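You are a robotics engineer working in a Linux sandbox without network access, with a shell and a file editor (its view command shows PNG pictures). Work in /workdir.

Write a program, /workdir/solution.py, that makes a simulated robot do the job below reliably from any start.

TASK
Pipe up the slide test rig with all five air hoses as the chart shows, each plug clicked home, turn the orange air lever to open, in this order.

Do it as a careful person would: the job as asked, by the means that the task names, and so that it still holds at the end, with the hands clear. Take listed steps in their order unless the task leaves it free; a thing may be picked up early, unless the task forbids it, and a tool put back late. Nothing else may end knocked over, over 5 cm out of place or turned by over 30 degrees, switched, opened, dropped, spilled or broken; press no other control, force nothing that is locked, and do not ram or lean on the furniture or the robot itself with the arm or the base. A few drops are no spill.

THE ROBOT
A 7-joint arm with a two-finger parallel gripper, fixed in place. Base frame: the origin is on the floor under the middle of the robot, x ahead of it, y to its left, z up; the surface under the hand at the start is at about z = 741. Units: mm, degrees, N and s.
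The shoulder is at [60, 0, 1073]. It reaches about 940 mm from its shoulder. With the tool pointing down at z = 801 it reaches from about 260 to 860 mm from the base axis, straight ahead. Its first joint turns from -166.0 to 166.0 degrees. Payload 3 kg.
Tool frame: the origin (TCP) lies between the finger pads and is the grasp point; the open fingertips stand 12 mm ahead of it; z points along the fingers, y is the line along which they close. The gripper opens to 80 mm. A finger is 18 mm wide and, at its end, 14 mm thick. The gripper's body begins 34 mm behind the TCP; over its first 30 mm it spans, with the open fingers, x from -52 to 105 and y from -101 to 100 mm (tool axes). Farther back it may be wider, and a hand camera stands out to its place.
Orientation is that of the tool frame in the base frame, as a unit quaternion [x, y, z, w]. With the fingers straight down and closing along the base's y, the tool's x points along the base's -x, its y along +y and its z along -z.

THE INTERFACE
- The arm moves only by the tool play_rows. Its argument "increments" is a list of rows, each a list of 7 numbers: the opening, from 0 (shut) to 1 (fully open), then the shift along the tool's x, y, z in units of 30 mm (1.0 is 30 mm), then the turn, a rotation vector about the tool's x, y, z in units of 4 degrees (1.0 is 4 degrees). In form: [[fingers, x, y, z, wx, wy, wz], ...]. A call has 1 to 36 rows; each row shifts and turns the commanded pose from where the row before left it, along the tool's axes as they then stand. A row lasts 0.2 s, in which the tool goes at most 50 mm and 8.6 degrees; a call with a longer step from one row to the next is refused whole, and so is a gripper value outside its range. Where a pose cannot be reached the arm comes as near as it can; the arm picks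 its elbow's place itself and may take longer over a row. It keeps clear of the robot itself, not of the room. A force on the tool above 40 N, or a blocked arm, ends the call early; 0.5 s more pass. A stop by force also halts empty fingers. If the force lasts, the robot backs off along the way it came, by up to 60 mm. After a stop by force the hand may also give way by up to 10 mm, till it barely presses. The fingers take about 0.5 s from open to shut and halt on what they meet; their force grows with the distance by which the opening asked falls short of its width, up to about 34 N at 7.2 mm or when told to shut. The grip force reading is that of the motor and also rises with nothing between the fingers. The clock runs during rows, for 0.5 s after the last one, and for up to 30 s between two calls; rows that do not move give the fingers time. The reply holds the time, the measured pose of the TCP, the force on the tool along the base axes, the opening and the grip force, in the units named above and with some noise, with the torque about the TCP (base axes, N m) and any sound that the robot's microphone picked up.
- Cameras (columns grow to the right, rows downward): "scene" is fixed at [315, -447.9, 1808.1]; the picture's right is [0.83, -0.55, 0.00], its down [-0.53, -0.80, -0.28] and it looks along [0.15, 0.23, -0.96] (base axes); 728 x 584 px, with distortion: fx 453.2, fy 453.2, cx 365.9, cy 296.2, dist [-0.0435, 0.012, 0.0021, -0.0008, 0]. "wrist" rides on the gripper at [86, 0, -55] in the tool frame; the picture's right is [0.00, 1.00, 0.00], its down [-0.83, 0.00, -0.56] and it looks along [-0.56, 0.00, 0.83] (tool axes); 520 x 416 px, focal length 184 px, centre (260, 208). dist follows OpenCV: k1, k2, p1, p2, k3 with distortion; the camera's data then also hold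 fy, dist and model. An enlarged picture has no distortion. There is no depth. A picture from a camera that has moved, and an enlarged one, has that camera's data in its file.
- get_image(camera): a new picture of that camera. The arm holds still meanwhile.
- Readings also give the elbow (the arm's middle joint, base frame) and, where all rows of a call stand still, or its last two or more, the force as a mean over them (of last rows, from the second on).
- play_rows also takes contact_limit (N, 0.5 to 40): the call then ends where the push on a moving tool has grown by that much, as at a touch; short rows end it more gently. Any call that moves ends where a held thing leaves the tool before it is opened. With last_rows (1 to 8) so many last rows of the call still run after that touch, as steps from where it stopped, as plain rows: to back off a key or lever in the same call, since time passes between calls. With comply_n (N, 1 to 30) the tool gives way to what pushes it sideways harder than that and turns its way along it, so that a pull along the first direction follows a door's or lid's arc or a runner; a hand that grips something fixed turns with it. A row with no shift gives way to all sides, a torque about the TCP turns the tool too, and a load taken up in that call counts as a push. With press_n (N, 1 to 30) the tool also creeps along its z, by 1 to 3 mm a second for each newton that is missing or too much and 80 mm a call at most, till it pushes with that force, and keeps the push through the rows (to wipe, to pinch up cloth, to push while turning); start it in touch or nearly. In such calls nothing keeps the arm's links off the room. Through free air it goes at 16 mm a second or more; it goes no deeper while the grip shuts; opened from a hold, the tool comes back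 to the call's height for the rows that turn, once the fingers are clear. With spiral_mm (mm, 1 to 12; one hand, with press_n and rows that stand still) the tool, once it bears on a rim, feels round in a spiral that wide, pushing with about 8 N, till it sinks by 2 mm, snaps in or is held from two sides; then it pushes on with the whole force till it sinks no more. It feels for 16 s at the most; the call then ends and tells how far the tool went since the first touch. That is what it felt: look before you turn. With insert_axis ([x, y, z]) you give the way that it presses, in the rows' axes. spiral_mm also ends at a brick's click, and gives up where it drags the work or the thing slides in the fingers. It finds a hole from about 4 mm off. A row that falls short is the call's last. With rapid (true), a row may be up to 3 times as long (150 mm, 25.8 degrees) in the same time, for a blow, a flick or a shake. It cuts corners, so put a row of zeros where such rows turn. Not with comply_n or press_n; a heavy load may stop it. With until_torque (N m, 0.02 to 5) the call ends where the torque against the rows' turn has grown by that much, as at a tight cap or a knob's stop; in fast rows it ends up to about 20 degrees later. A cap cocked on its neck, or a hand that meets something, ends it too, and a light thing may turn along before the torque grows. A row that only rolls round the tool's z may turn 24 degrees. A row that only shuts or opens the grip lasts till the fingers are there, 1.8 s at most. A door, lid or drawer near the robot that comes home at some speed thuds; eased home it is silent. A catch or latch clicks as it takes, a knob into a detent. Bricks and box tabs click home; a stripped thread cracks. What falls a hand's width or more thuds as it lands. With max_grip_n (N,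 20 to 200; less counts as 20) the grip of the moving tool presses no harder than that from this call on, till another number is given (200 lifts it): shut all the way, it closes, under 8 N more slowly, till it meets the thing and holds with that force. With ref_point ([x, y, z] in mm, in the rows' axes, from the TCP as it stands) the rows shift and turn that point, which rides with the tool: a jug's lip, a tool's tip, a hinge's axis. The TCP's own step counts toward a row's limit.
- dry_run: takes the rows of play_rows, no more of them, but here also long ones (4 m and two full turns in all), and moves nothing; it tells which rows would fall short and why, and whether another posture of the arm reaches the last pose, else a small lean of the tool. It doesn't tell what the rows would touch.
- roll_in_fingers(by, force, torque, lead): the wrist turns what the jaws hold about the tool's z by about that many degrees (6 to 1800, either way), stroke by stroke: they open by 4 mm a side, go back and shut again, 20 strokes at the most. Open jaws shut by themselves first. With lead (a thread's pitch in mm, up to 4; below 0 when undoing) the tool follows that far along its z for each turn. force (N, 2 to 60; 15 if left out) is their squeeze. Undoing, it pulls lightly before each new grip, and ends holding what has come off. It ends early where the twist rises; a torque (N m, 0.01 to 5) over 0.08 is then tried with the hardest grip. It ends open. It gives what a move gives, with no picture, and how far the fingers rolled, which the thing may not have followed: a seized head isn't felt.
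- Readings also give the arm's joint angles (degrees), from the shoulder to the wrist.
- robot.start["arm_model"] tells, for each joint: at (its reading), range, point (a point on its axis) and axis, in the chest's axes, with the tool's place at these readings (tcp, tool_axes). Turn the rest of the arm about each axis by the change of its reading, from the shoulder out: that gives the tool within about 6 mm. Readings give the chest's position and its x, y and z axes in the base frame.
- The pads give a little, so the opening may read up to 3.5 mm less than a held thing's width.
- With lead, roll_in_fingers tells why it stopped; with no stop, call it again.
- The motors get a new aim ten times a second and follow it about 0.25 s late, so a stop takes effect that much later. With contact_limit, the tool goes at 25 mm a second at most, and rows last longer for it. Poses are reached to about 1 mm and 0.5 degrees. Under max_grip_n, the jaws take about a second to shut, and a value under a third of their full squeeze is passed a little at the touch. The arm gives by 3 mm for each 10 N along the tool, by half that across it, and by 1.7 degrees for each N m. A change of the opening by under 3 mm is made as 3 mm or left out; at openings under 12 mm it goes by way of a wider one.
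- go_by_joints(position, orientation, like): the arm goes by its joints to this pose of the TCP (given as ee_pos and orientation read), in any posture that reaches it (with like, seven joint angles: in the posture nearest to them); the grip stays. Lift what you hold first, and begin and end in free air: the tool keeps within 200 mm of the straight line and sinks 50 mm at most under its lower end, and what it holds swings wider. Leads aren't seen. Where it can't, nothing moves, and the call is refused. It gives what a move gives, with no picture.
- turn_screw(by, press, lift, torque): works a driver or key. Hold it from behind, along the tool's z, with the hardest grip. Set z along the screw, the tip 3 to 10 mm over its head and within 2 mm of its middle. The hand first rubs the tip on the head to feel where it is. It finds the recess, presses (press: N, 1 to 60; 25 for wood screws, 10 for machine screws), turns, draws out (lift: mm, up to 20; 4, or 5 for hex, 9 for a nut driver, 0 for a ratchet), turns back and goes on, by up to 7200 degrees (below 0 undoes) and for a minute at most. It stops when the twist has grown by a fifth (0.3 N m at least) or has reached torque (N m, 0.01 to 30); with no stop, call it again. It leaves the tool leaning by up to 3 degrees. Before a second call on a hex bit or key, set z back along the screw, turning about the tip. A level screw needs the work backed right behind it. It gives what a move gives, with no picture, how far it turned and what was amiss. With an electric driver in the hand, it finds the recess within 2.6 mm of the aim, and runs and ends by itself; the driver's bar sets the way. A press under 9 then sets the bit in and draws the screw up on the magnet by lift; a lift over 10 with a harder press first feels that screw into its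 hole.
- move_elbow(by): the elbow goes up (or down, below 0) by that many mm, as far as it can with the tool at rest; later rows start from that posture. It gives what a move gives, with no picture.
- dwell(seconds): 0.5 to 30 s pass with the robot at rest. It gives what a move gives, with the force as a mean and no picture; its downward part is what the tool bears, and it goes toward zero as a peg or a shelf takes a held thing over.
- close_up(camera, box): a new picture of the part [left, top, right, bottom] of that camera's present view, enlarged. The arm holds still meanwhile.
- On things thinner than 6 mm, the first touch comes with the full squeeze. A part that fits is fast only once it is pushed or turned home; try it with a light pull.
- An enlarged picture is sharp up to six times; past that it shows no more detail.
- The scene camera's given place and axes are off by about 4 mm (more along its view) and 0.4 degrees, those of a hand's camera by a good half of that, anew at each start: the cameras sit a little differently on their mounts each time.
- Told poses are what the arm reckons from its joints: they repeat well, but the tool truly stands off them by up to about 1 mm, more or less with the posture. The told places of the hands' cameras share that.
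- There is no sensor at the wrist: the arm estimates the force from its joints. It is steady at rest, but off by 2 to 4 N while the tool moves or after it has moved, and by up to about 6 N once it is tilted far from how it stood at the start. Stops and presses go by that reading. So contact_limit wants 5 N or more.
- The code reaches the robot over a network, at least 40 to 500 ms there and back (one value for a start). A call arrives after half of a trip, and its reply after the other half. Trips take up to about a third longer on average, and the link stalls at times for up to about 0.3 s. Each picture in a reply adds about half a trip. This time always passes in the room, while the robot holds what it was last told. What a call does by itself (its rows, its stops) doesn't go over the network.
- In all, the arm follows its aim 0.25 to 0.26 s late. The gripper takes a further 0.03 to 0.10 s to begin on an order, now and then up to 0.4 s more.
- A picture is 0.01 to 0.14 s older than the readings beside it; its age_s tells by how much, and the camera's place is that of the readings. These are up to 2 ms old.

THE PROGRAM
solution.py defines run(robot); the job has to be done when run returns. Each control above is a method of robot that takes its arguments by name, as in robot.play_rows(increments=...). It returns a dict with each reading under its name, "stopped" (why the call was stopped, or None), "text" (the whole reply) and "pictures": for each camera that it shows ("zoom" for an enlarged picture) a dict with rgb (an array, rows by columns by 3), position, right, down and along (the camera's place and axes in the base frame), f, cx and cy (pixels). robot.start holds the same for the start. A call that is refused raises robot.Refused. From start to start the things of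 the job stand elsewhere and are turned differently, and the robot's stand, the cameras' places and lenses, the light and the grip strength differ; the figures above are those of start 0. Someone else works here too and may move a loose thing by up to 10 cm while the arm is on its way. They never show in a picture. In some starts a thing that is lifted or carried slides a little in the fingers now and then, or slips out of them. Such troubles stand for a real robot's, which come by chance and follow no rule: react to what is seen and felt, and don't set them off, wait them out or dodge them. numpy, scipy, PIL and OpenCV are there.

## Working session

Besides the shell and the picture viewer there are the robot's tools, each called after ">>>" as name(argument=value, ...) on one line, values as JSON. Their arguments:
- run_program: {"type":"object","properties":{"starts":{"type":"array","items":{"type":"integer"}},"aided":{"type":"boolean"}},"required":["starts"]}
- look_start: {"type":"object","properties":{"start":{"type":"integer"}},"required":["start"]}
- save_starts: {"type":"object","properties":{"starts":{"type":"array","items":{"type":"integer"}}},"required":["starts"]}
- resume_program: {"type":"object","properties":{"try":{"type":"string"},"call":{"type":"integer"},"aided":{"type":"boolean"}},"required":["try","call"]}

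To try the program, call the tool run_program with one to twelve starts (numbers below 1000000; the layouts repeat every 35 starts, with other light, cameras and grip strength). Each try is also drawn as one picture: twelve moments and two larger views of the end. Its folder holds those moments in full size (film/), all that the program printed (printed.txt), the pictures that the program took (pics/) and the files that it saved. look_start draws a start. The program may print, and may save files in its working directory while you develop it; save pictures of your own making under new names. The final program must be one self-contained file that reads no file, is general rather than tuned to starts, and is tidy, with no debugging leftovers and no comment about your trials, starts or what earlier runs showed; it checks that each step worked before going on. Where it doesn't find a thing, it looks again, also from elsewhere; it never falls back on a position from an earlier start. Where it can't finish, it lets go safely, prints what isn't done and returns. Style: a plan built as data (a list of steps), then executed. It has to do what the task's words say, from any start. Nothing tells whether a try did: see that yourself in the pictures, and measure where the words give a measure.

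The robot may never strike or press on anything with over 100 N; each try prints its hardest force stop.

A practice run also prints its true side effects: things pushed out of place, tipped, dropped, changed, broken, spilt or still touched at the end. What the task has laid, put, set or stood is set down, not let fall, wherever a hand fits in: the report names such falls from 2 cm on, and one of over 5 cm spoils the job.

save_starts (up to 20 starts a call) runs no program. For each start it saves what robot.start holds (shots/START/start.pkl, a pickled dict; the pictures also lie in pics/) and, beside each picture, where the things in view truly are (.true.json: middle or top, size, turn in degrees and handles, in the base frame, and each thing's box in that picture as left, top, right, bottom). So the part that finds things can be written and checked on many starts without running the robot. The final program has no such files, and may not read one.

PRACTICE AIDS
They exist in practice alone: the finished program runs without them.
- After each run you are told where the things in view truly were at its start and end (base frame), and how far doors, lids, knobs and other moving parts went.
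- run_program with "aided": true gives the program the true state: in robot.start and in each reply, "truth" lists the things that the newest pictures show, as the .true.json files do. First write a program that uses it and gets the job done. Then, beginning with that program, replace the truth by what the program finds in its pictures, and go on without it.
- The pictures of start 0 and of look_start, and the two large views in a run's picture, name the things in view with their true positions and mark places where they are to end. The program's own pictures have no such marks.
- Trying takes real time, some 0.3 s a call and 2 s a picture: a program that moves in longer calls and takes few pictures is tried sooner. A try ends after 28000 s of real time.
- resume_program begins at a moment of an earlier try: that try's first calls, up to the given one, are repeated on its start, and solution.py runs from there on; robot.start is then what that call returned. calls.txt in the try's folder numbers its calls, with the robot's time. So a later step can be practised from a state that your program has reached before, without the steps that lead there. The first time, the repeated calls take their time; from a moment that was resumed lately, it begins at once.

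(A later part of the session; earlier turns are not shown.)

View /workdir/tmp/sheet0.png

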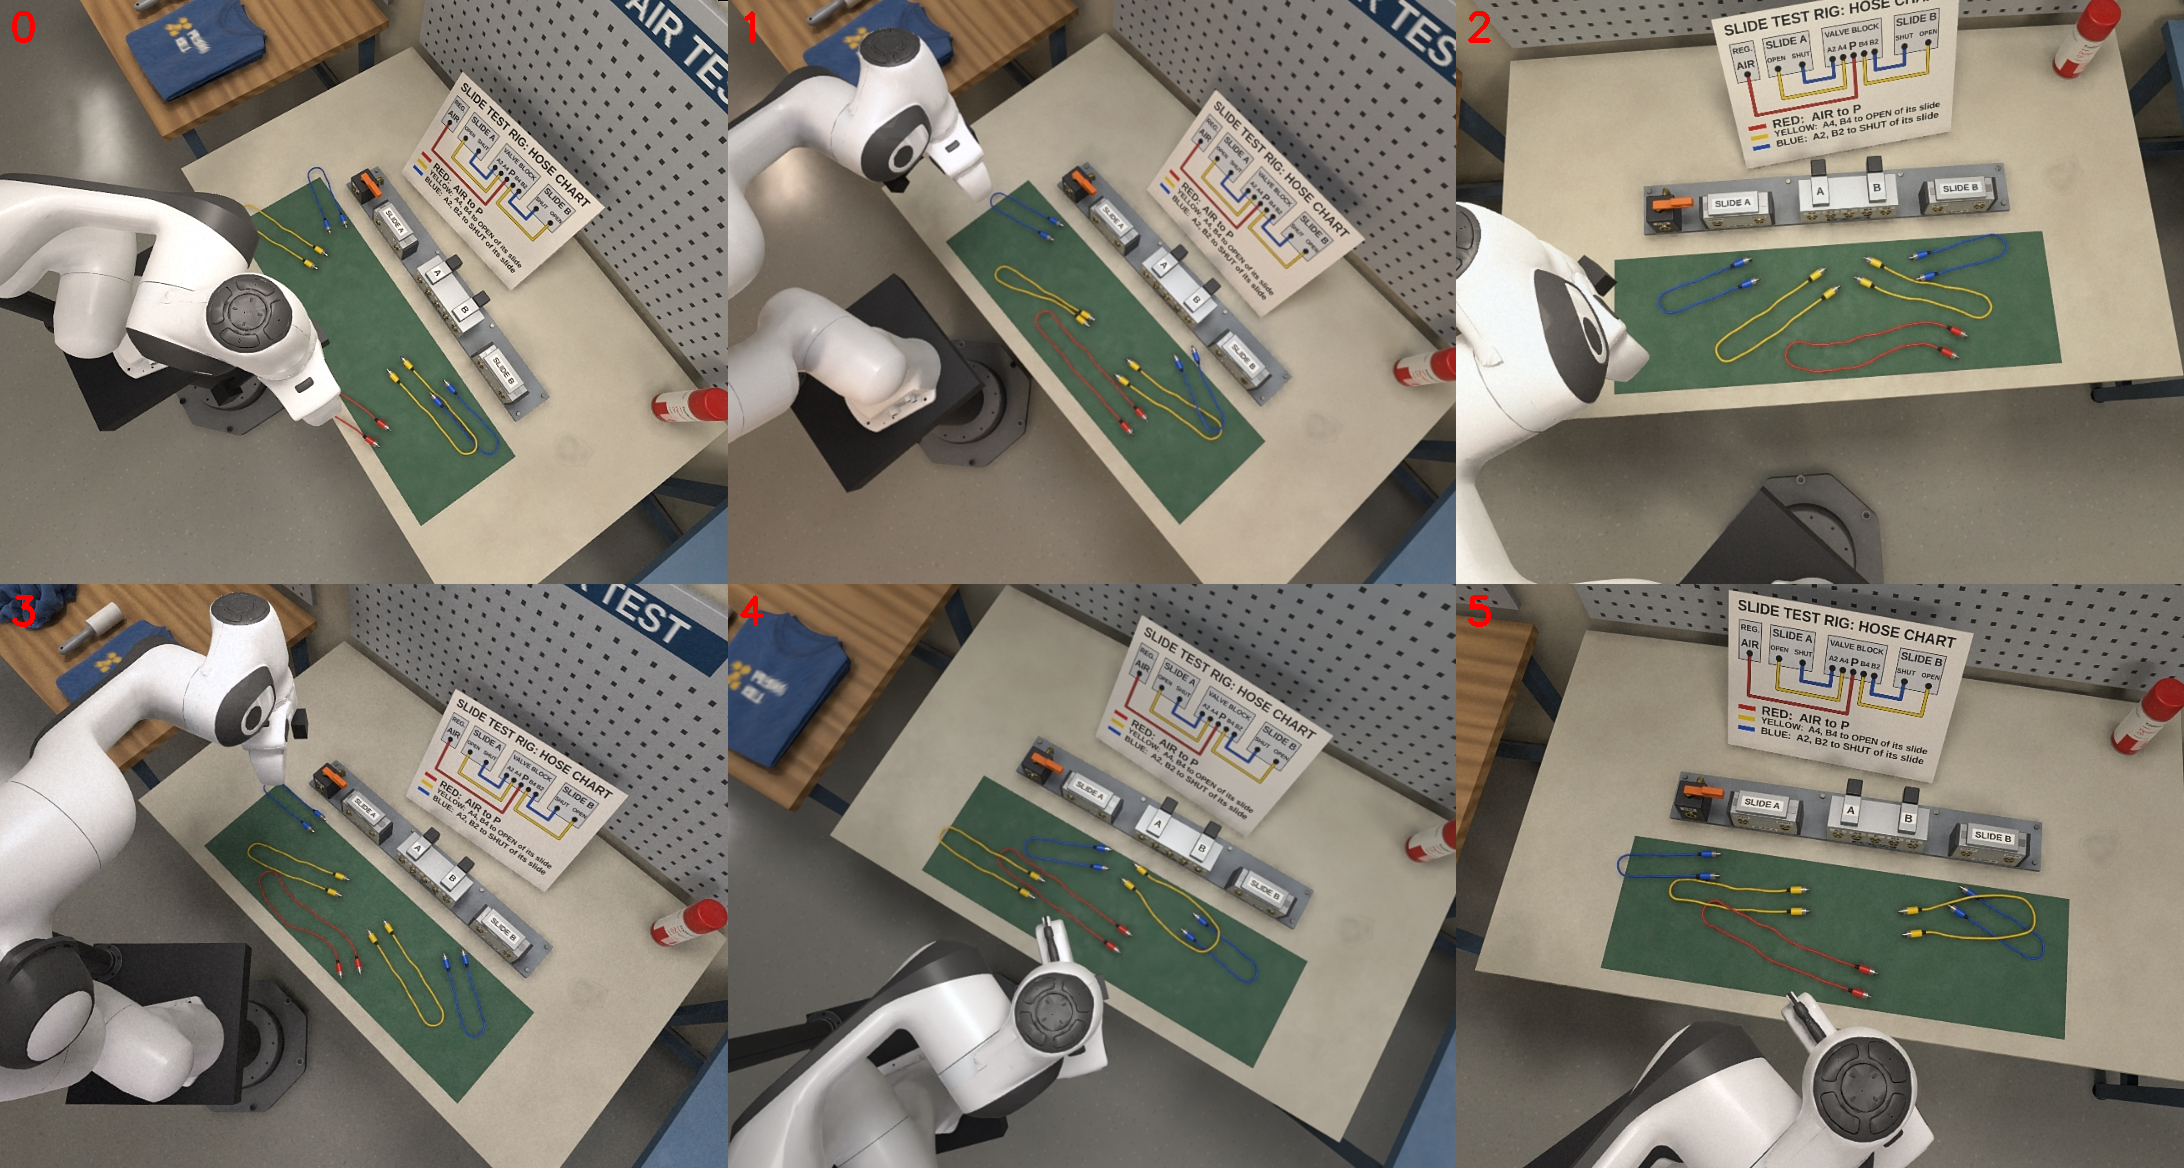

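View /workdir/tmp/sheet1.png

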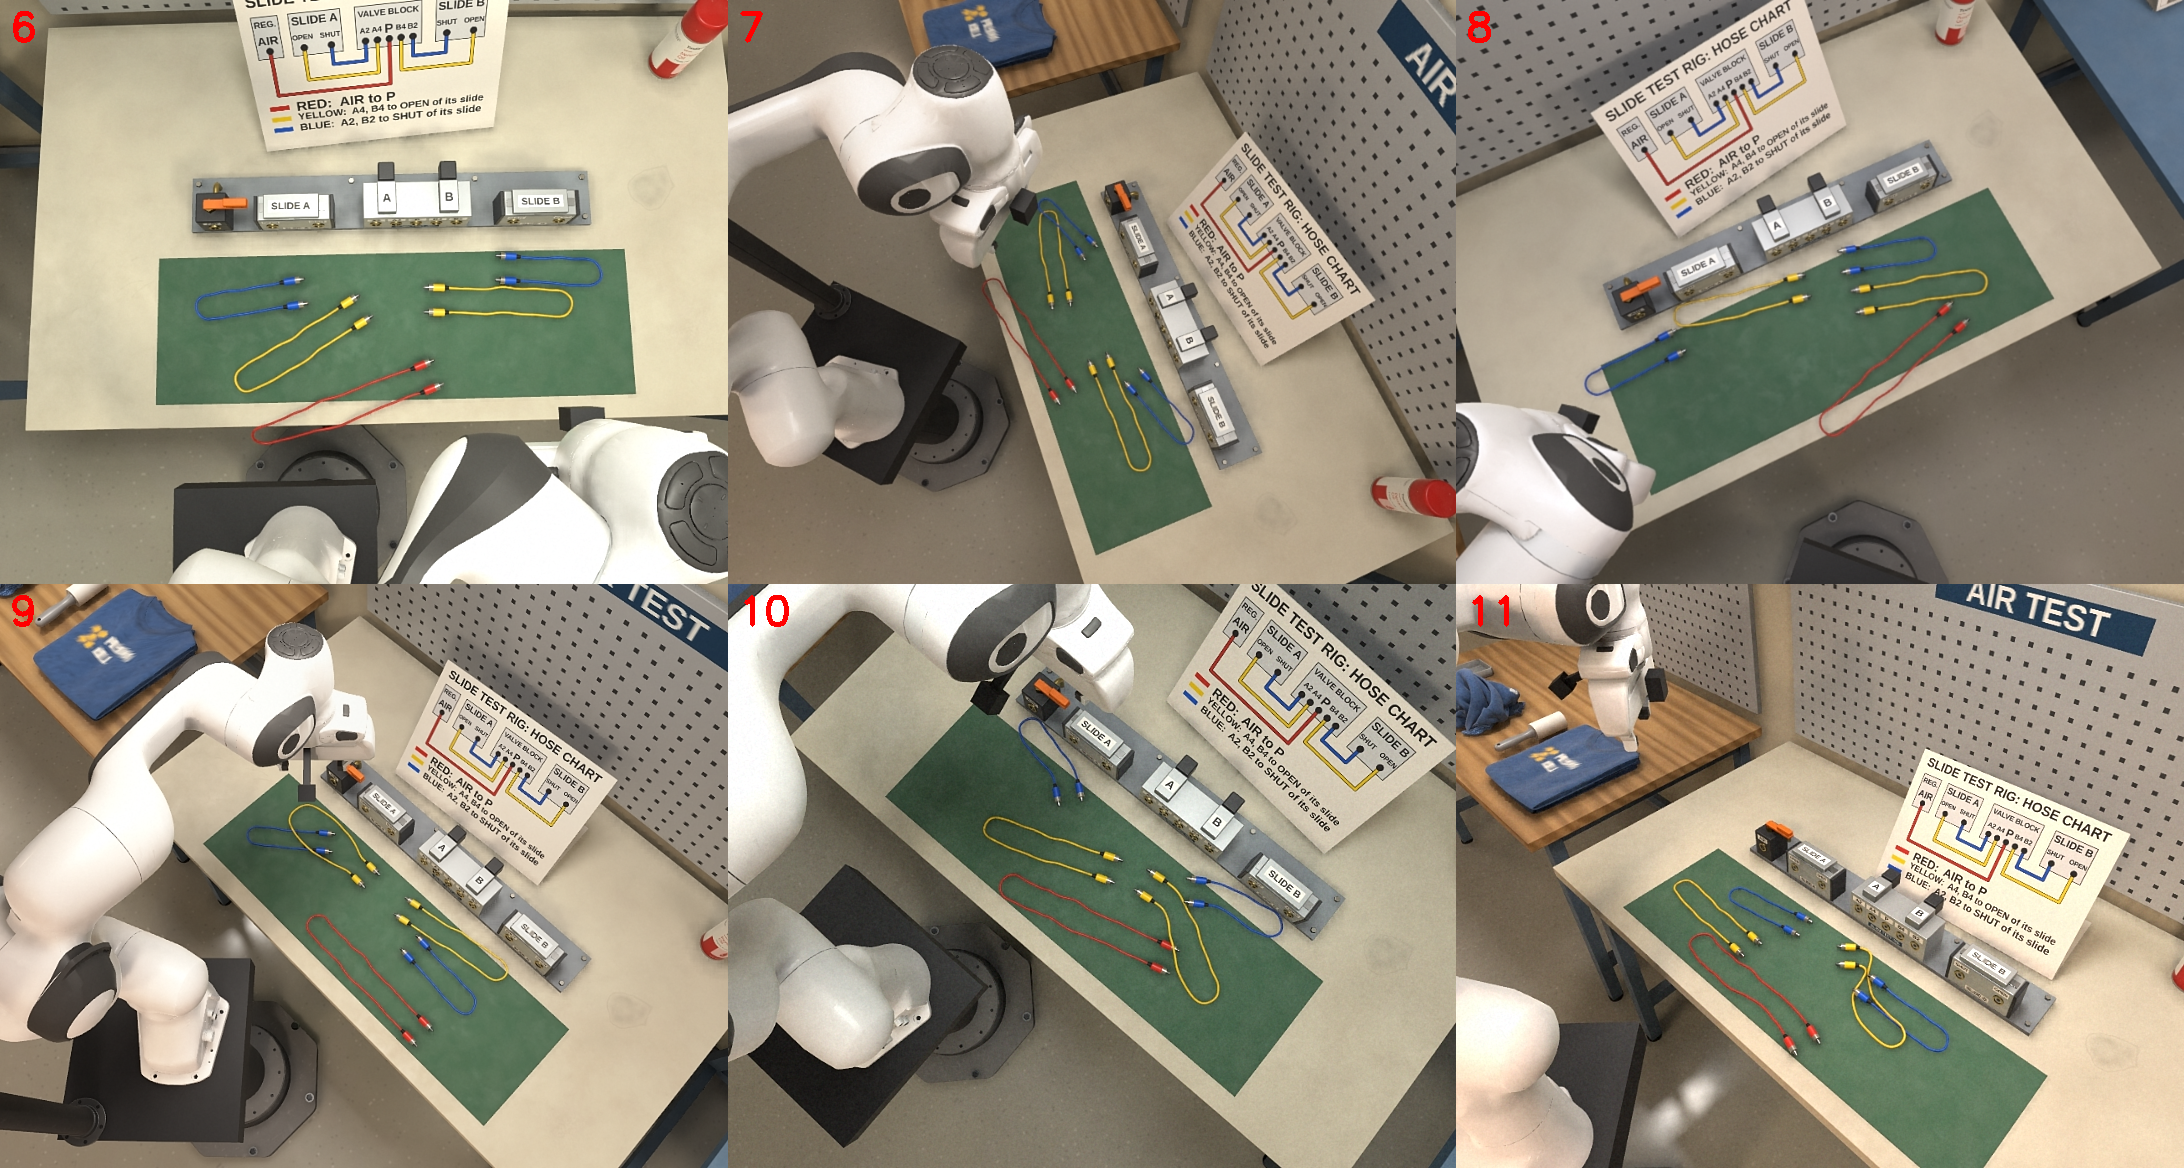

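View /workdir/tmp/sheet2.png

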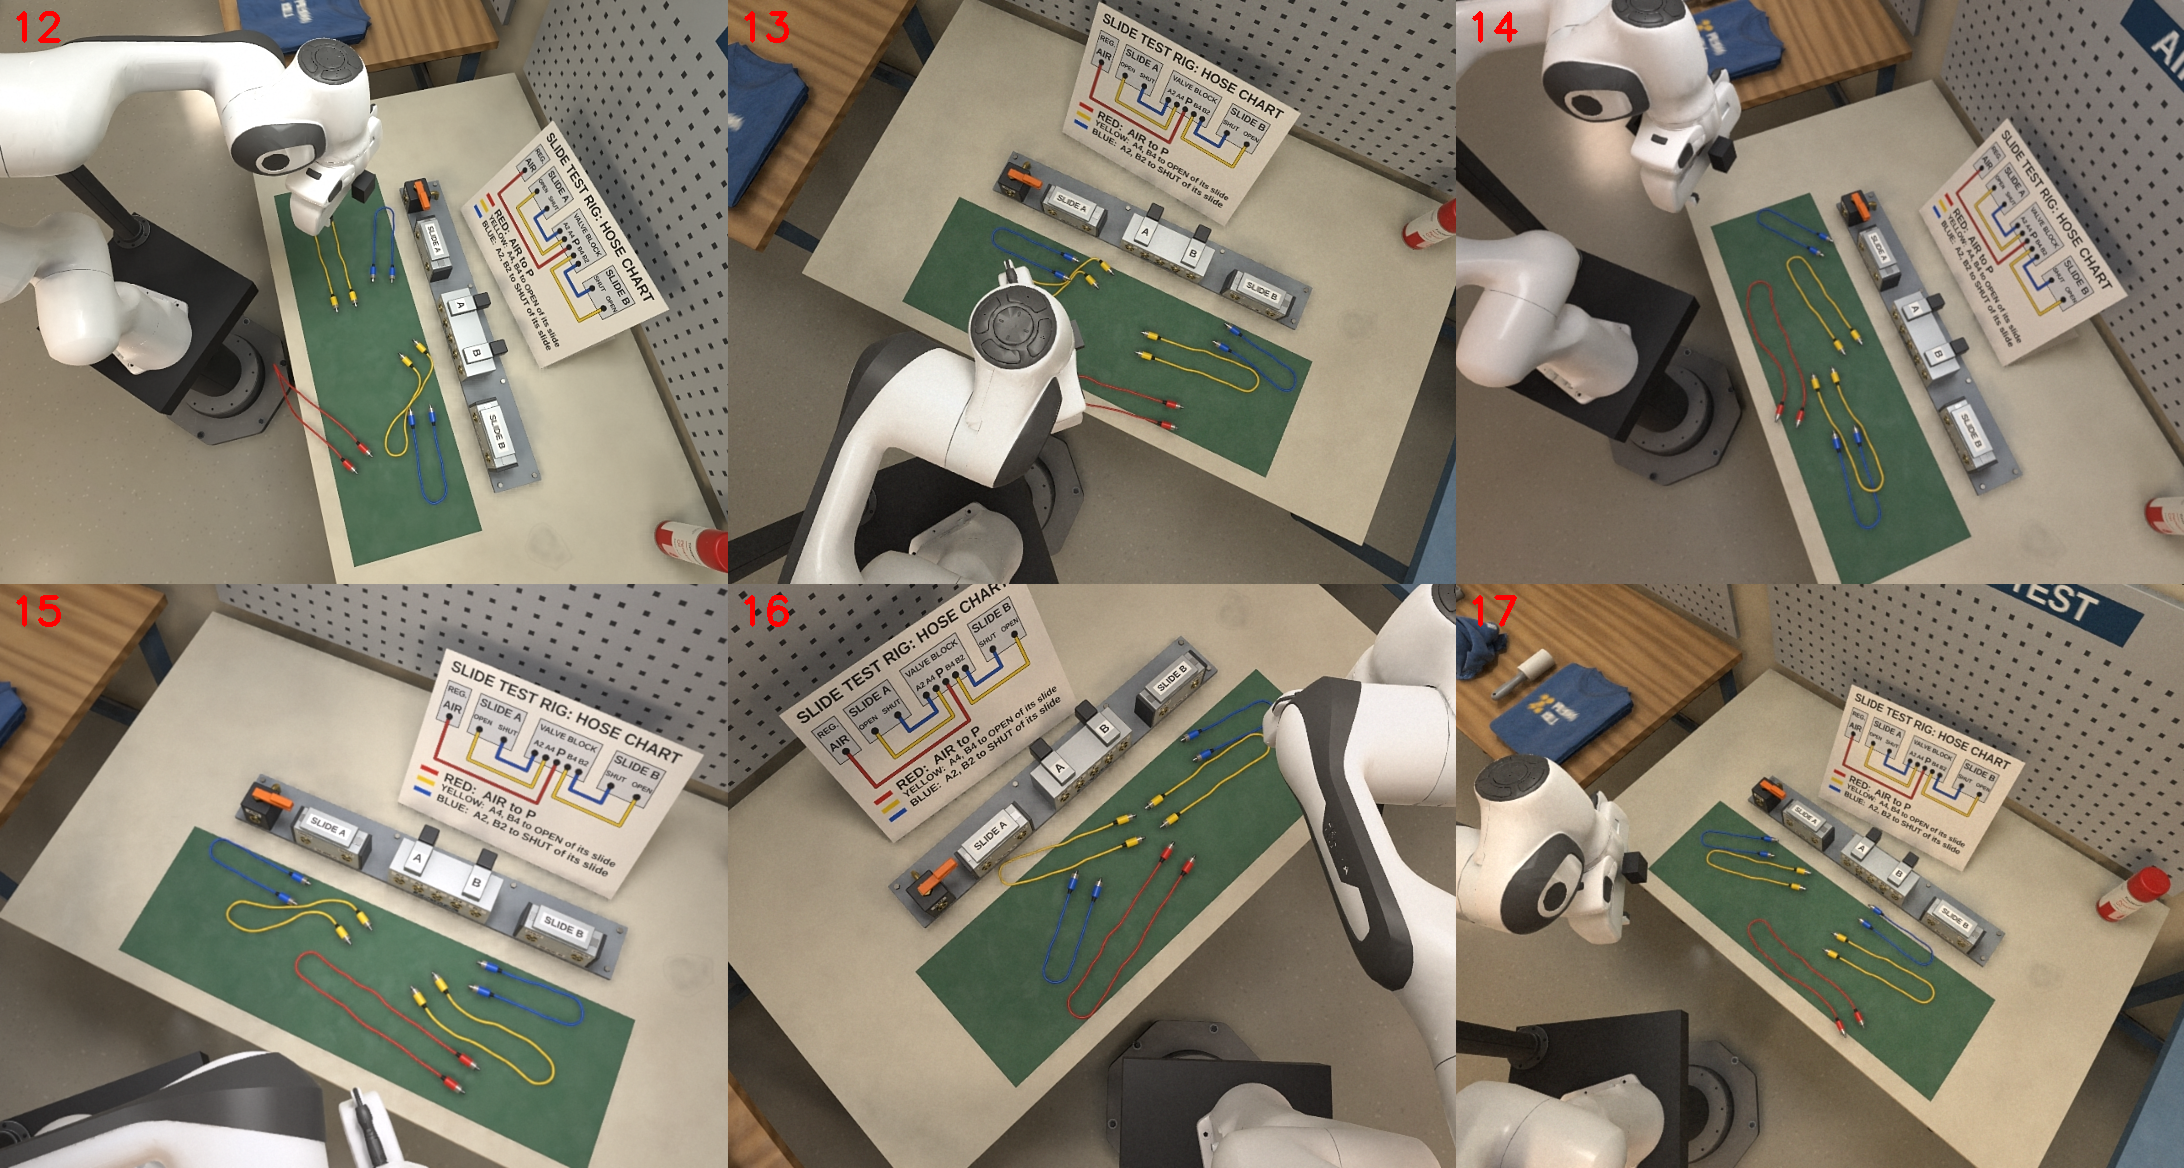

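```bash
cd /workdir; cat > tmp/lib0.py <<'E'
import numpy as np, pickle
from scipy.spatial.transform import Rotation as Rot
np.set_printoptions(precision=2,suppress=True,linewidth=200)
class Arm:
    def __init__(s,robot):
        s.r=robot; s.last=robot.start; s.g=1.0 if robot.start['grip_width']>70 else 0.0
    def pose(s):
        return np.array(s.last['ee_pos'],float),Rot.from_quat(s.last['orientation']).as_matrix()
    def rows(s,p,R,step=40,ang=7,g=None):
        p0,R0=s.pose(); g=s.g if g is None else g
        rv=Rot.from_matrix(R0.T@R).as_rotvec()
        n=int(max(1,np.ceil(np.linalg.norm(p-p0)/step),np.ceil(np.degrees(np.linalg.norm(rv))/ang)))
        out=[]
        for i in range(n):
            Ri=R0@Rot.from_rotvec(rv*i/n).as_matrix()
            out.append([g,*(Ri.T@(p-p0)/n/30),*(np.degrees(rv)/n/4)])
        return [[float(v) for v in r] for r in out]
    def move(s,p,R,step=40,ang=7,g=None,**kw):
        p=np.array(p,float)
        if g is not None: s.g=g
        rows=s.rows(p,R,step,ang)
        while rows:
            s.last=s.r.play_rows(increments=rows[:36],**kw); rows=rows[36:]
            if s.last['stopped']: break
        q,Q=s.pose()
        print('move',p,'err',q-p,np.degrees(Rot.from_matrix(Q@R.T).as_rotvec()),'F',s.last['contact_force'],'w',s.last['grip_width'],s.last['grip_force'],'j',s.last['joint angles'],s.last['stopped'],list(s.last['pictures']))
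        return s.last
    def grip(s,g,n=1,**kw):
        s.g=g
        s.last=s.r.play_rows(increments=[[g,0,0,0,0,0,0]]*n,**kw)
        print('grip',s.last['text'])
def ori(yaw,tilt=0):
    return Rot.from_euler('z',yaw,degrees=True).as_matrix()@Rot.from_euler('y',-tilt,degrees=True).as_matrix()@np.diag([-1.,1,-1])
E
cat tmp/lib0.py > solution.py; cat >> solution.py <<'E'
def run(robot):
    a=Arm(robot)
    a.move([450,-100,950],ori(0))
    print(a.last['text'])
    r=robot.close_up(camera='scene',box=[180,130,620,300]); print(r['text'], {k:v for k,v in r['pictures']['zoom'].items() if k!='rgb'})
    for y in (100,-30,-160,-300):
        a.move([560,y,850],ori(0,15))
        r=robot.get_image(camera='wrist')
        r=robot.close_up(camera='wrist',box=[160,128,360,288])
    print(r['text'], {k:v for k,v in r['pictures']['zoom'].items() if k!='rgb'})
    a.move([441,-113,830],ori(-59))
    r=robot.close_up(camera='wrist',box=[160,100,360,260])
    a.move([441,-113,780],ori(-59))
    r=robot.close_up(camera='wrist',box=[160,128,360,288])
    a.move([441,-113,950],ori(0))
    a.move([500,-113,1000],ori(0,80))
    r=robot.close_up(camera='scene',box=[200,100,600,420])
    a.move([500,-113,1000],ori(0,80)@Rot.from_euler('z',90,degrees=True).as_matrix())
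    r=robot.close_up(camera='scene',box=[200,100,600,420])
E
```

```text
(no output)
```

>>> run_program(starts=[6], aided=true)

```text
start 6: the program ran to its end; ended at 31 s after 23 calls; force stops 0; side effects: none; picture: runs/004_start6/film.png
truly, at the start (base frame, mm): red air hose middle [288.0, -57.0, 739.0]; red hose plug middle [324.0, -231.0, 748.0], turned -159.0 degrees; red hose plug middle [365.0, -215.0, 748.0], turned -159.0 degrees; yellow air hose middle [390.0, 15.0, 744.0]; yellow hose plug middle [441.0, -113.0, 748.0], turned -149.0 degrees; yellow hose plug middle [479.0, -90.0, 748.0], turned -149.0 degrees; blue air hose middle [482.0, 107.0, 745.0]; blue hose plug middle [474.0, 4.0, 748.0], turned -172.0 degrees; blue hose plug middle [518.0, 10.0, 748.0], turned -172.0 degrees; yellow air hose middle [473.0, -379.0, 744.0]; yellow hose plug middle [456.0, -243.0, 748.0], turned -2.0 degrees; yellow hose plug middle [500.0, -244.0, 748.0], turned -2.0 degrees; blue air hose middle [526.0, -473.0, 745.0]; blue hose plug middle [510.0, -371.0, 748.0], turned -4.0 degrees; blue hose plug middle [554.0, -374.0, 748.0], turned -4.0 degrees; orange air lever middle [636.0, 104.0, 836.0], turned to 0.0 degrees (shut 0.0, open 90.0)
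truly, at the end (base frame, mm): red air hose middle [288.0, -57.0, 739.0]; yellow air hose middle [390.0, 15.0, 744.0]; yellow hose plug middle [479.0, -90.0, 748.0], turned -149.0 degrees; blue air hose middle [482.0, 107.0, 745.0]; blue hose plug middle [474.0, 4.0, 748.0], turned -172.0 degrees; blue hose plug middle [518.0, 10.0, 748.0], turned -172.0 degrees; yellow air hose middle [473.0, -379.0, 744.0]; yellow hose plug middle [456.0, -243.0, 748.0], turned -2.0 degrees; yellow hose plug middle [500.0, -244.0, 748.0], turned -2.0 degrees; blue air hose middle [526.0, -473.0, 745.0]; blue hose plug middle [510.0, -371.0, 748.0], turned -4.0 degrees; blue hose plug middle [554.0, -374.0, 748.0], turned -4.0 degrees; orange air lever middle [636.0, 104.0, 836.0], turned to 0.0 degrees (shut 0.0, open 90.0); hose chart middle [875.0, -144.0, 873.0], turned -85.0 degrees
truly, parts that move: orange air lever turns from 0 (shut) to 90 (open) degrees: 0 at the start, 0 to 0 on the way, 0 at the end
move [ 450. -100.  950.] err [-0.1  0.3 -0.5] [ 0.    0.11 -0.23] F [0.5, -1.5, -0.2] w 80.0 0.0 j [-7.1, -13.6, -7.5, 153.8, -2.8, 39.8, -12.1] None []
time: 2.8
ee_pos: [449.9, -99.7, 949.5]
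orientation: [0.002, 1.0, 0.0, -0.001]
contact_force: [0.5, -1.5, -0.2]
moment: [0.02, 0.14, 0.07]
grip_width: 80.0
grip_force: 0.0
joint angles: [-7.1, -13.6, -7.5, 153.8, -2.8, 39.8, -12.1]
elbow: [64.0, -11.0, 1399.1]
joints allow a turn about the tool's z of: [140.0, -240.0]
chest position: [0.1, 0.3, 1072.9]
chest axes: [[1.0, 0.0, 0.0], [0.0, 1.0, -0.0001], [0.0, 0.0001, 1.0]]
1.64 times; it has an f, cx and cy of its own {'position': array([ 342. , -110.1, 1832.3]), 'right': array([-0.02, -1.  ,  0.  ]), 'down': array([-0.99,  0.02, -0.14]), 'along': array([ 0.14, -0.  , -0.99]), 'f': 1017.3, 'cx': 306.5, 'cy': 425.4, 'age_s': 0.11}
move [560. 100. 850.] err [0.3 0.3 0.4] [-0.14  0.07  0.21] F [-0.3, -1.2, 0.8] w 80.0 0.1 j [12.6, 14.6, -3.0, 144.1, -16.2, 6.8, 25.3] None []
move [560. -30. 850.] err [ 0.1 -0.2 -0.1] [ 0.11 -0.06  0.01] F [-0.5, 0.8, 0.9] w 80.0 0.0 j [-13.5, 13.9, 8.5, 146.5, -5.8, 4.8, 0.3] None []
move [ 560. -160.  850.] err [-0.7 -0.7 -0.4] [0.11 0.05 0.01] F [-1.3, -0.5, 0.4] w 80.0 0.0 j [-36.8, 17.0, 17.7, 141.7, 1.5, 8.0, -22.0] None []
move [ 560. -300.  850.] err [0.2 0.6 0.6] [0.23 0.05 0.03] F [-0.4, 1.7, 0.0] w 80.0 0.0 j [-51.2, 24.1, 19.0, 129.0, 3.4, 15.8, -37.7] None []
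2.60 times; it has an f, cx and cy of its own {'position': array([ 462.7, -299.6,  880.4]), 'right': array([0., 1., 0.]), 'down': array([ 0.65, -0.  ,  0.76]), 'along': array([ 0.76, -0.  , -0.65]), 'f': 478.4, 'cx': 260.0, 'cy': 208.0, 'age_s': 0.046}
move [ 441. -113.  830.] err [-0.4 -0.6 -1.5] [-0.58 -0.33 -0.49] F [-0.3, -1.6, -1.0] w 80.0 0.1 j [-15.3, 6.3, -1.3, 156.7, -1.0, 16.6, 43.9] None []
move [ 441. -113.  780.] err [ 0.7  0.1 -0.3] [0.21 0.14 0.33] F [-0.3, -1.0, 1.0] w 80.0 0.1 j [-16.3, 16.4, -0.1, 154.5, 1.1, 9.3, 41.3] None []
move [ 441. -113.  950.] err [-0.5  0.6 -0.4] [0.11 0.23 0.11] F [1.1, -0.9, 0.1] w 80.0 0.1 j [-20.5, -14.6, 4.2, 154.8, 1.8, 40.0, -17.9] None []
move [ 500. -113. 1000.] err [ 0.  -0.9  0.6] [ 0.06 -0.18 -0.25] F [0.3, -0.6, 0.8] w 80.0 0.0 j [-34.5, -16.9, 15.4, 164.1, 154.3, 51.6, -162.2] None []
move [ 500. -113. 1000.] err [-0.1  1.2 -0.6] [ 0.24 -0.02  0.09] F [-0.7, -2.5, 0.9] w 80.0 0.0 j [-23.1, -16.2, 3.4, 163.8, 153.8, 50.4, -75.0] None []
```

```bash
cd /workdir; ls -R runs/004_start6; cat runs/004_start6/calls.txt | cut -c1-200; cat runs/004_start6/pics/*zoom.json | head -c 1500
```

```text
runs/004_start6:
calls.txt
film
film.png
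pics
printed.txt
solution.py

runs/004_start6/film:
00_0s.png
01_0s.png
02_5s.png
03_5s.png
04_11s.png
05_11s.png
06_17s.png
07_17s.png
08_26s.png
09_26s.png
10_31s.png
11_31s.png

runs/004_start6/pics:
000_scene.json
000_scene.png
000_wrist.json
000_wrist.png
002_zoom.json
002_zoom.png
005_wrist.json
005_wrist.png
006_zoom.json
006_zoom.png
008_wrist.json
008_wrist.png
009_zoom.json
009_zoom.png
012_wrist.json
012_wrist.png
013_zoom.json
013_zoom.png
015_wrist.json
015_wrist.png
016_zoom.json
016_zoom.png
019_zoom.json
019_zoom.png
021_zoom.json
021_zoom.png
025_zoom.json
025_zoom.png
027_zoom.json
027_zoom.png
1 2.8 s play_rows
2 3.1 s close_up
3 5.5 s play_rows
4 5.8 s get_image
5 6.3 s close_up
6 8.0 s play_rows
7 8.3 s get_image
8 8.8 s close_up
9 10.7 s play_rows
10 11.0 s get_image
11 11.5 s close_up
12 13.3 s play_rows
13 13.7 s get_image
14 14.2 s close_up
15 17.0 s play_rows
16 17.4 s close_up
17 18.8 s play_rows
18 19.2 s close_up
19 22.0 s play_rows
20 26.2 s play_rows
21 26.6 s close_up
22 30.2 s play_rows
23 30.5 s close_up
{"position": [342.0, -110.1, 1832.3], "right": [-0.0216, -0.9998, 0.0], "down": [-0.9902, 0.0214, -0.1381], "along": [0.138, -0.003, -0.9904], "f": 1017.3, "cx": 306.5, "cy": 425.4, "age_s": 0.11}{"position": [462.8, 99.3, 880.3], "right": [-0.0027, 1.0, -0.0002], "down": [0.6523, 0.0019, 0.7579], "along": [0.7579, 0.002, -0.6523], "f": 478.4, "cx": 260.0, "cy": 208.0, "age_s": 0.026}{"position": [462.4, -30.4, 880.0], "right": [0.004, 1.0, 0.0005], "down": [0.6515, -0.003, 0.7587], "along": [0.7587, -0.0027, -0.6515], "f": 478.4, "cx": 260.0, "cy": 208.0, "age_s": 0.041}{"position": [461.8, -160.1, 879.8], "right": [0.0037, 1.0, 0.0], "down": [0.6519, -0.0024, 0.7583], "along": [0.7583, -0.0027, -0.6519], "f": 478.4, "cx": 260.0, "cy":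 208.0, "age_s": 0.039}{"position": [462.7, -299.6, 880.4], "right": [0.0033, 1.0, 0.0002], "down": [0.6523, -0.0023, 0.758], "along": [0.758, -0.0024, -0.6523], "f": 478.4, "cx": 260.0, "cy": 208.0, "age_s": 0.046}{"position": [396.4, -39.5, 882.0], "right": [0.8601, 0.5101, -0.0003], "down": [0.4196, -0.7072, 0.569], "along": [0.29, -0.4896, -0.8223], "f": 478.4, "cx": 260.0, "cy": 280.8, "age_s": 0.022}{"position": [396.4, -39.2, 834.4], "right": [0.8555, 0.5178, 0.0016], "down": [0.4281, -0.7089, 0.5606], "along": [0.2914, -0.4789, -0.8282], "f": 478.4, "cx": 260.0, "cy": 208.0, "age_s": 0.03}{"position": [342.0, -110.1, 1832.3], "right": [-0.0216, -0.9998, 0.0], "down": [-0.9902, 0.0214, -0.1381], "along": [0.138, -0.003, -0.9904], "f": 11
```

```bash
cd /workdir; cat > tmp/mont.py <<'E'
import sys,cv2,numpy as np
# usage: mont.py out cols scale files...
out,cols,sc=sys.argv[1],int(sys.argv[2]),float(sys.argv[3])
ims=[]
for f in sys.argv[4:]:
    im=cv2.imread(f); im=cv2.resize(im,None,fx=sc,fy=sc,interpolation=cv2.INTER_CUBIC if sc>1 else cv2.INTER_AREA)
    cv2.putText(im,f.split('/')[-1][:24],(4,14),0,0.5,(0,255,255),1); ims.append(im)
H=max(i.shape[0] for i in ims); W=max(i.shape[1] for i in ims)
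rows=(len(ims)+cols-1)//cols
o=np.zeros((rows*H,cols*W,3),np.uint8)
for k,i in enumerate(ims): o[k//cols*H:k//cols*H+i.shape[0],k%cols*W:k%cols*W+i.shape[1]]=i
cv2.imwrite(out,o)
E
P=runs/004_start6/pics; python3 tmp/mont.py tmp/m.png 3 1.2 $P/006_zoom.png $P/009_zoom.png $P/013_zoom.png $P/016_zoom.png $P/019_zoom.png $P/021_zoom.png;  python3 tmp/mont.py tmp/m2.png 2 1 $P/008_wrist.png $P/002_zoom.png $P/025_zoom.png $P/027_zoom.png
```

```text
(no output)
```

View /workdir/tmp/m.png

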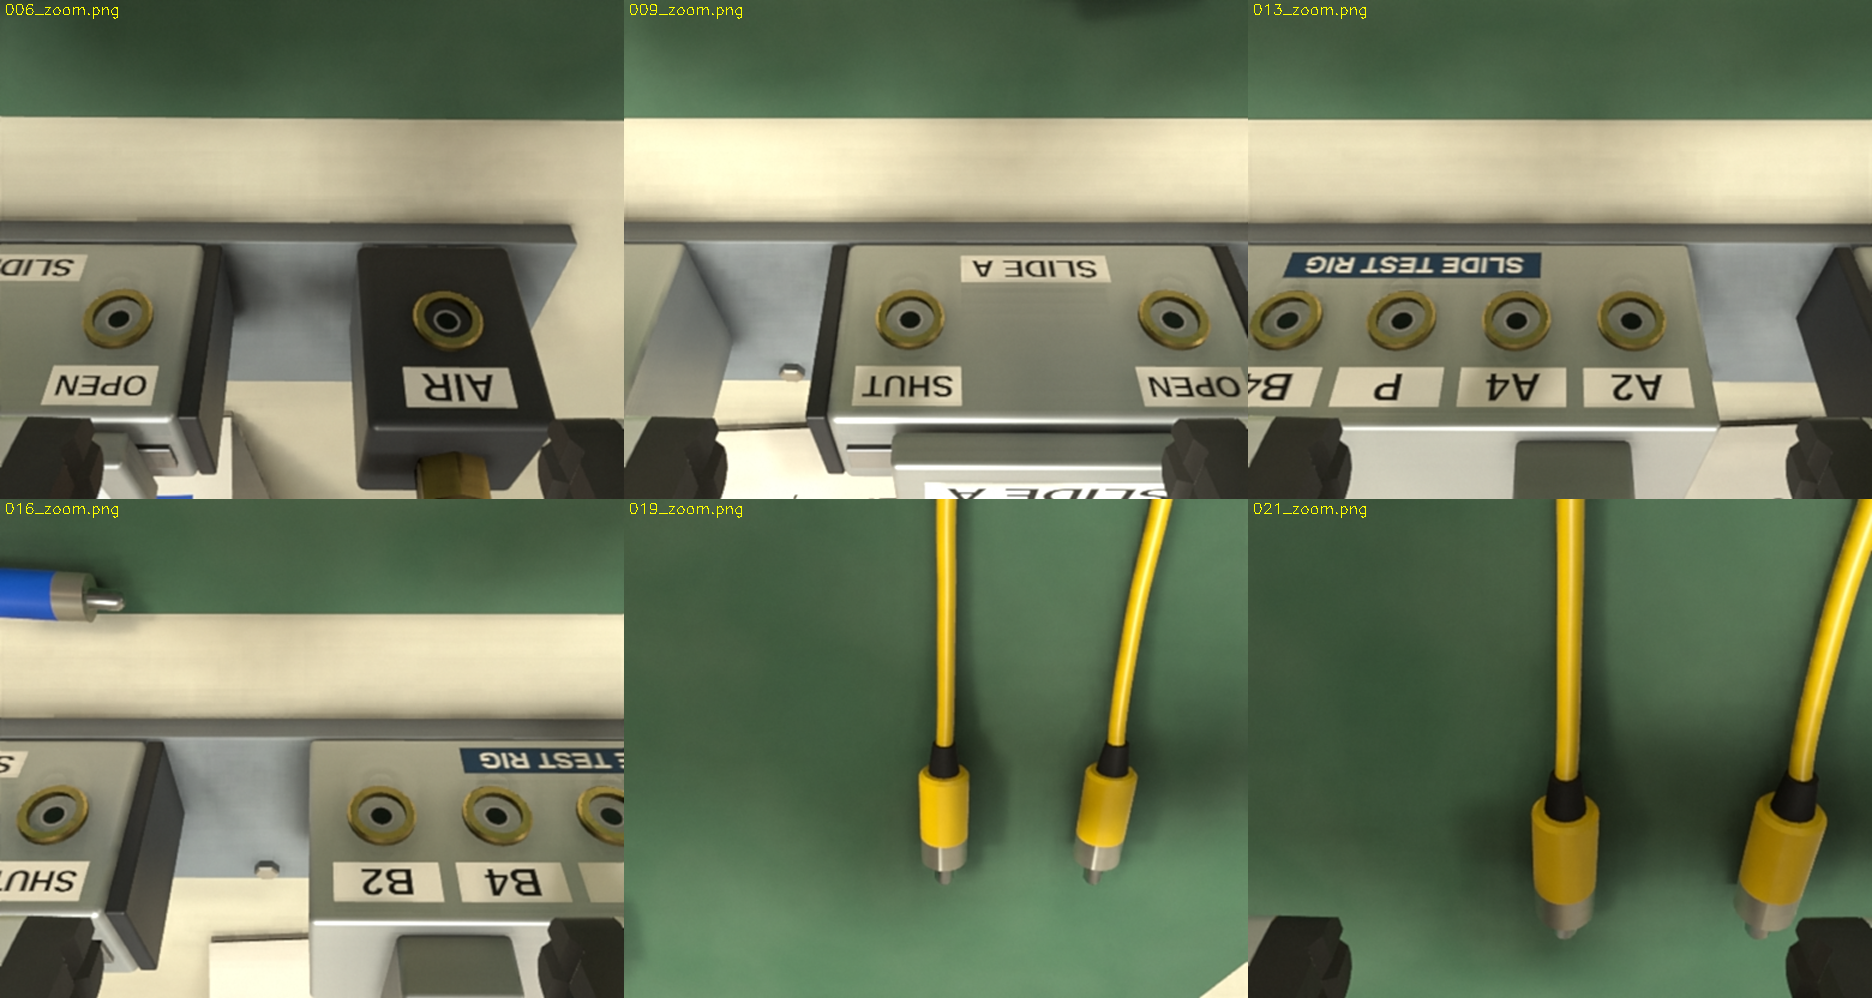

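View /workdir/tmp/m2.png

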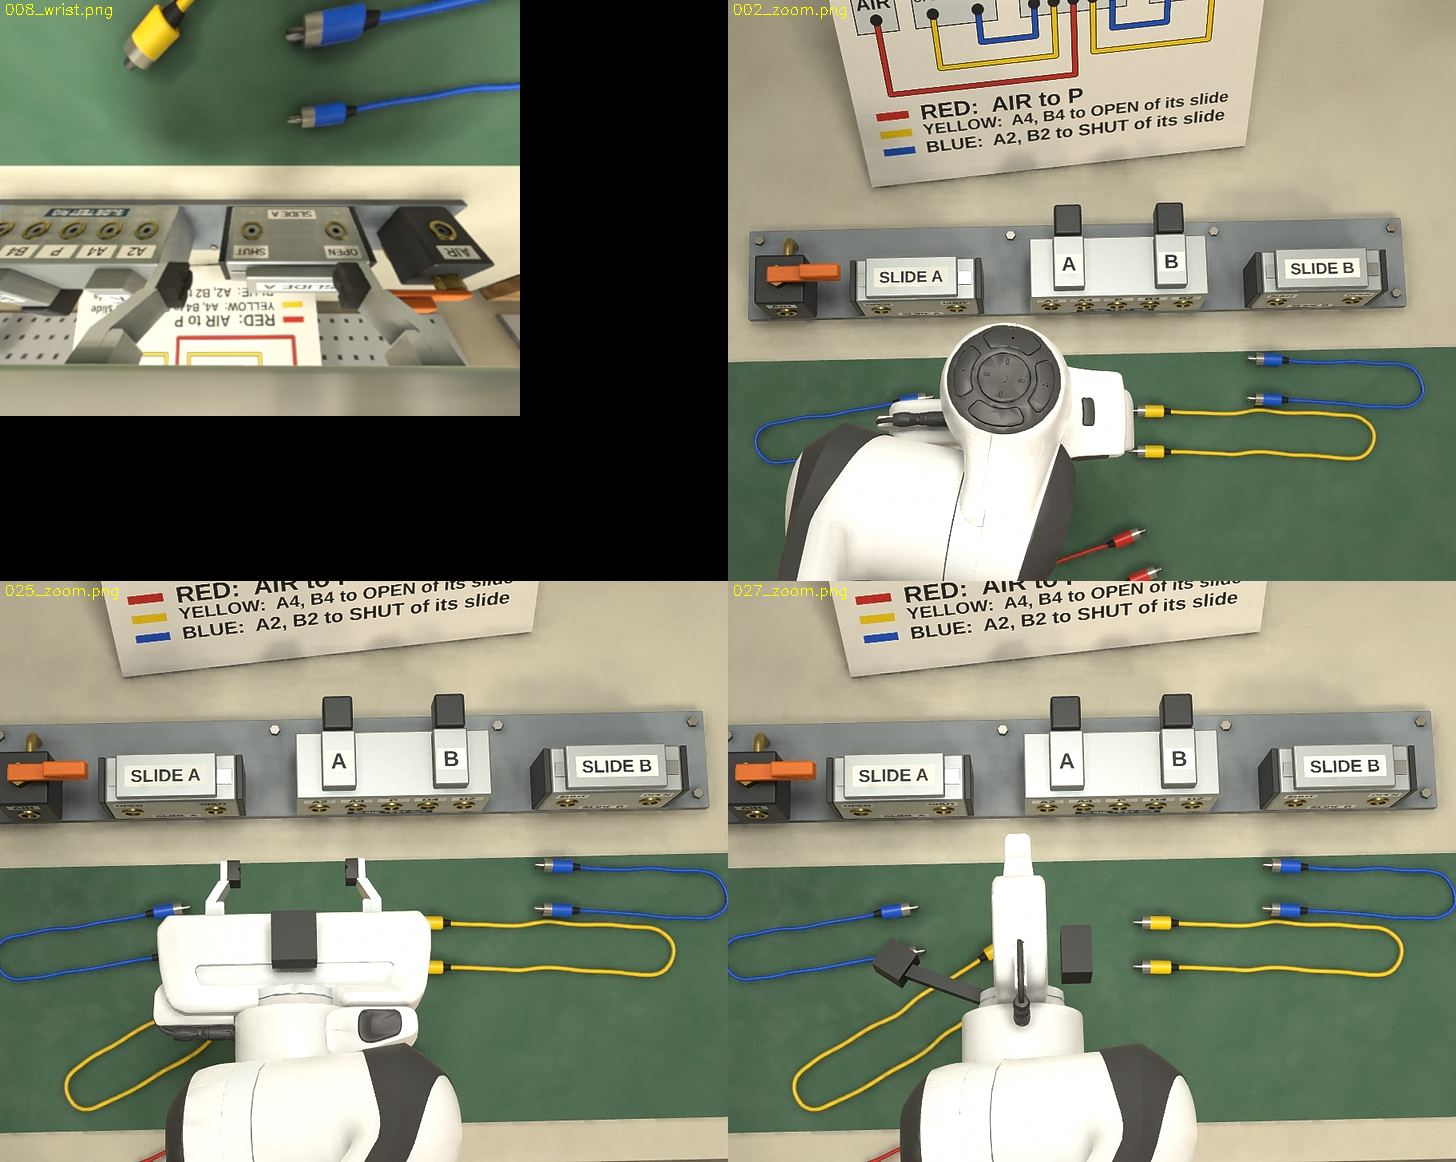

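```bash
cd /workdir; cat > tmp/geo.py <<'E'
import json,numpy as np,cv2
np.set_printoptions(precision=2,suppress=True,linewidth=200)
def load(p):
    c=json.load(open(p+'.json')); c={k:(np.array(v,float) if isinstance(v,list) else v) for k,v in c.items()}
    c['rgb']=cv2.imread(p+'.png')[:,:,::-1].copy(); return c
def ray(c,u,v):
    d=c['along']+c['right']*(u-c['cx'])/c['f']+c['down']*(v-c['cy'])/c['f']; return d/np.linalg.norm(d)
def hit(c,u,v,ax,val):
    d=ray(c,u,v); return c['position']+d*(val-c['position'][ax])/d[ax]
def tri(obs):
    A=np.zeros((3,3));b=np.zeros(3)
    for c,u,v in obs:
        d=ray(c,u,v);M=np.eye(3)-np.outer(d,d);A+=M;b+=M@c['position']
    return np.linalg.solve(A,b)
E
cat > tmp/a.py <<'E'
from geo import *
P='runs/004_start6/pics/'
a,b,c,d=[load(P+n+'_zoom') for n in ('006','009','013','016')]
s=1.2
print('OPEN A',tri([(a,118/s,319/s),(b,(1173-624)/s,319/s)]))
print('B4',tri([(c,(1287-1248)/s,320/s),(d,497/s,(815-499)/s)]))
X=611
for n,cam,u,v in [('AIR',a,447,320),('OPEN',a,118,319),('SHUT',b,910-624,319),('A2',c,1631-1248,321),('A4',c,1516-1248,321),('P',c,1401-1248,321),('B4',c,1287-1248,320),('B2',d,381,816-499),('SHUTB',d,53,815-499),
  ('blocktop',c,1516-1248,427),('blockbot',c,1516-1248,245),('slidetop',b,1000-624,418),('regtop',a,450,428),('ringL',c,1482-1248,321),('ringR',c,1551-1248,321),('holeL',c,1505-1248,321),('holeR',c,1527-1248,321),('inL',c,1491-1248,321),('inR',c,1542-1248,321),('ringT',c,1516-1248,290),('ringB',c,1516-1248,351)]:
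    print(n,hit(cam,u/s,v/s,0,X))
print('plate',hit(c,200,224/s,2,741),hit(c,200,120/s,2,741))
e=load(P+'002_zoom')
cv2.imwrite('tmp/m.png',cv2.resize(e['rgb'][380:480,400:500,::-1],None,fx=8,fy=8,interpolation=cv2.INTER_CUBIC))
w=load(P+'016_zoom')
for u,v in [(124,602),(92,602),(51,595),(70,573),(68,622),(110,592),(110,610)]: print(hit(w,u/s,(v-499)/s,2,747.5))
E
PYTHONPATH=tmp python3 tmp/a.py
```

```text
Traceback (most recent call last):
  File "/workdir/tmp/a.py", line 1, in <module>
    from geo import *
  File "/workdir/tmp/geo.py", line 1, in <module>
    import json,numpy as np,cv2
ModuleNotFoundError: No module named 'cv2'
```

```bash
cd /workdir; echo $PYTHONPATH; python3 tmp/a.py; python3 -c "import cv2,scipy,numpy;print(cv2.__version__,scipy.__version__,numpy.__version__)"; python3 -c "import mujoco" ; python3 -c "import matplotlib"; python3 -c "import skimage"
```

```text
OPEN A [608.46  40.9  782.7 ]
B4 [ 608.23 -243.87  781.96]
AIR [611.   141.32 781.28]
OPEN [611.    39.91 781.12]
SHUT [611.   -38.98 780.65]
A2 [ 611.   -138.66  780.74]
A4 [ 611.   -174.26  780.65]
P [ 611.   -209.92  780.57]
B4 [ 611.   -245.45  780.11]
B2 [ 611.   -278.73  780.36]
SHUTB [ 611.   -380.5   779.74]
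blocktop [ 611.   -172.55  814.87]
blockbot [ 611.   -175.82  749.39]
slidetop [611.   -13.53 812.93]
regtop [611.   136.81 815.95]
ringL [ 611.   -184.8   780.63]
ringR [ 611.   -163.42  780.68]
holeL [ 611.   -177.67  780.65]
holeR [ 611.   -170.85  780.66]
inL [ 611.   -182.01  780.64]
inR [ 611.   -166.21  780.67]
ringT [ 611.   -174.86  768.71]
ringB [ 611.   -173.73  791.29]
plate [ 609.31 -186.01  741.  ] [ 564.78 -181.61  741.  ]
[ 555.45 -351.33  747.5 ]
[ 555.42 -360.09  747.5 ]
[ 553.14 -370.53  747.5 ]
[ 546.43 -363.21  747.5 ]
[ 562.07 -368.83  747.5 ]
[ 552.25 -354.3   747.5 ]
[ 558.05 -355.87  747.5 ]
4.12.0 1.16.1 2.3.5Traceback (most recent call last):
  File "<string>", line 1, in <module>
    import matplotlib
ModuleNotFoundError: No module named 'matplotlib'
Traceback (most recent call last):
  File "<string>", line 1, in <module>
    import skimage
ModuleNotFoundError: No module named 'skimage'
```

```bash
cd /workdir; cat tmp/lib0.py > solution.py; cat >> solution.py <<'E'
def run(robot):
    a=Arm(robot)
    a.move([450,-100,950],ori(0))
    a.grip(1); a.grip(1)
    tilt=15
    hd=-172+90; d=np.array([np.cos(np.radians(hd)),np.sin(np.radians(hd)),0])
    c=np.array([518,10,748.])
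    R=ori(hd,tilt)
    g=c-6*d; g[2]=741+1.5+12*np.cos(np.radians(tilt))+9*np.sin(np.radians(tilt))
    a.move(g+[0,0,60],R,g=0.35)
    r=robot.close_up(camera='wrist',box=[195,170,325,274])
    a.move(g+[0,0,10],R)
    r=robot.close_up(camera='wrist',box=[195,208,325,312])
    a.move(g,R,contact_limit=8)
    print(a.last['text'])
    r=robot.close_up(camera='wrist',box=[195,208,325,312])
    a.grip(0)
    r=robot.close_up(camera='wrist',box=[195,208,325,312])
    a.move(g+[0,0,60],R)
    r=robot.close_up(camera='wrist',box=[195,208,325,312])
    R=ori(0,tilt)
    a.move([550,-40,g[2]+33+30],R)
    a.move([560,-40,g[2]+33],R)
    r=robot.close_up(camera='wrist',box=[195,208,325,312])
    r=robot.get_image(camera='wrist')
    print([t for t in r['truth'] if 'blue' in t['name']] if isinstance(r['truth'],list) else r['truth'])
    a.move([575,-40,g[2]+33],R)
    r=robot.close_up(camera='wrist',box=[195,208,325,312])
    a.move([600,-40,g[2]+33],R,contact_limit=20,step=3)
    print(a.last['text'])
    r=robot.close_up(camera='wrist',box=[195,208,325,312])
    r=robot.close_up(camera='scene',box=[150,150,450,400])
E
```

```text
(no output)
```

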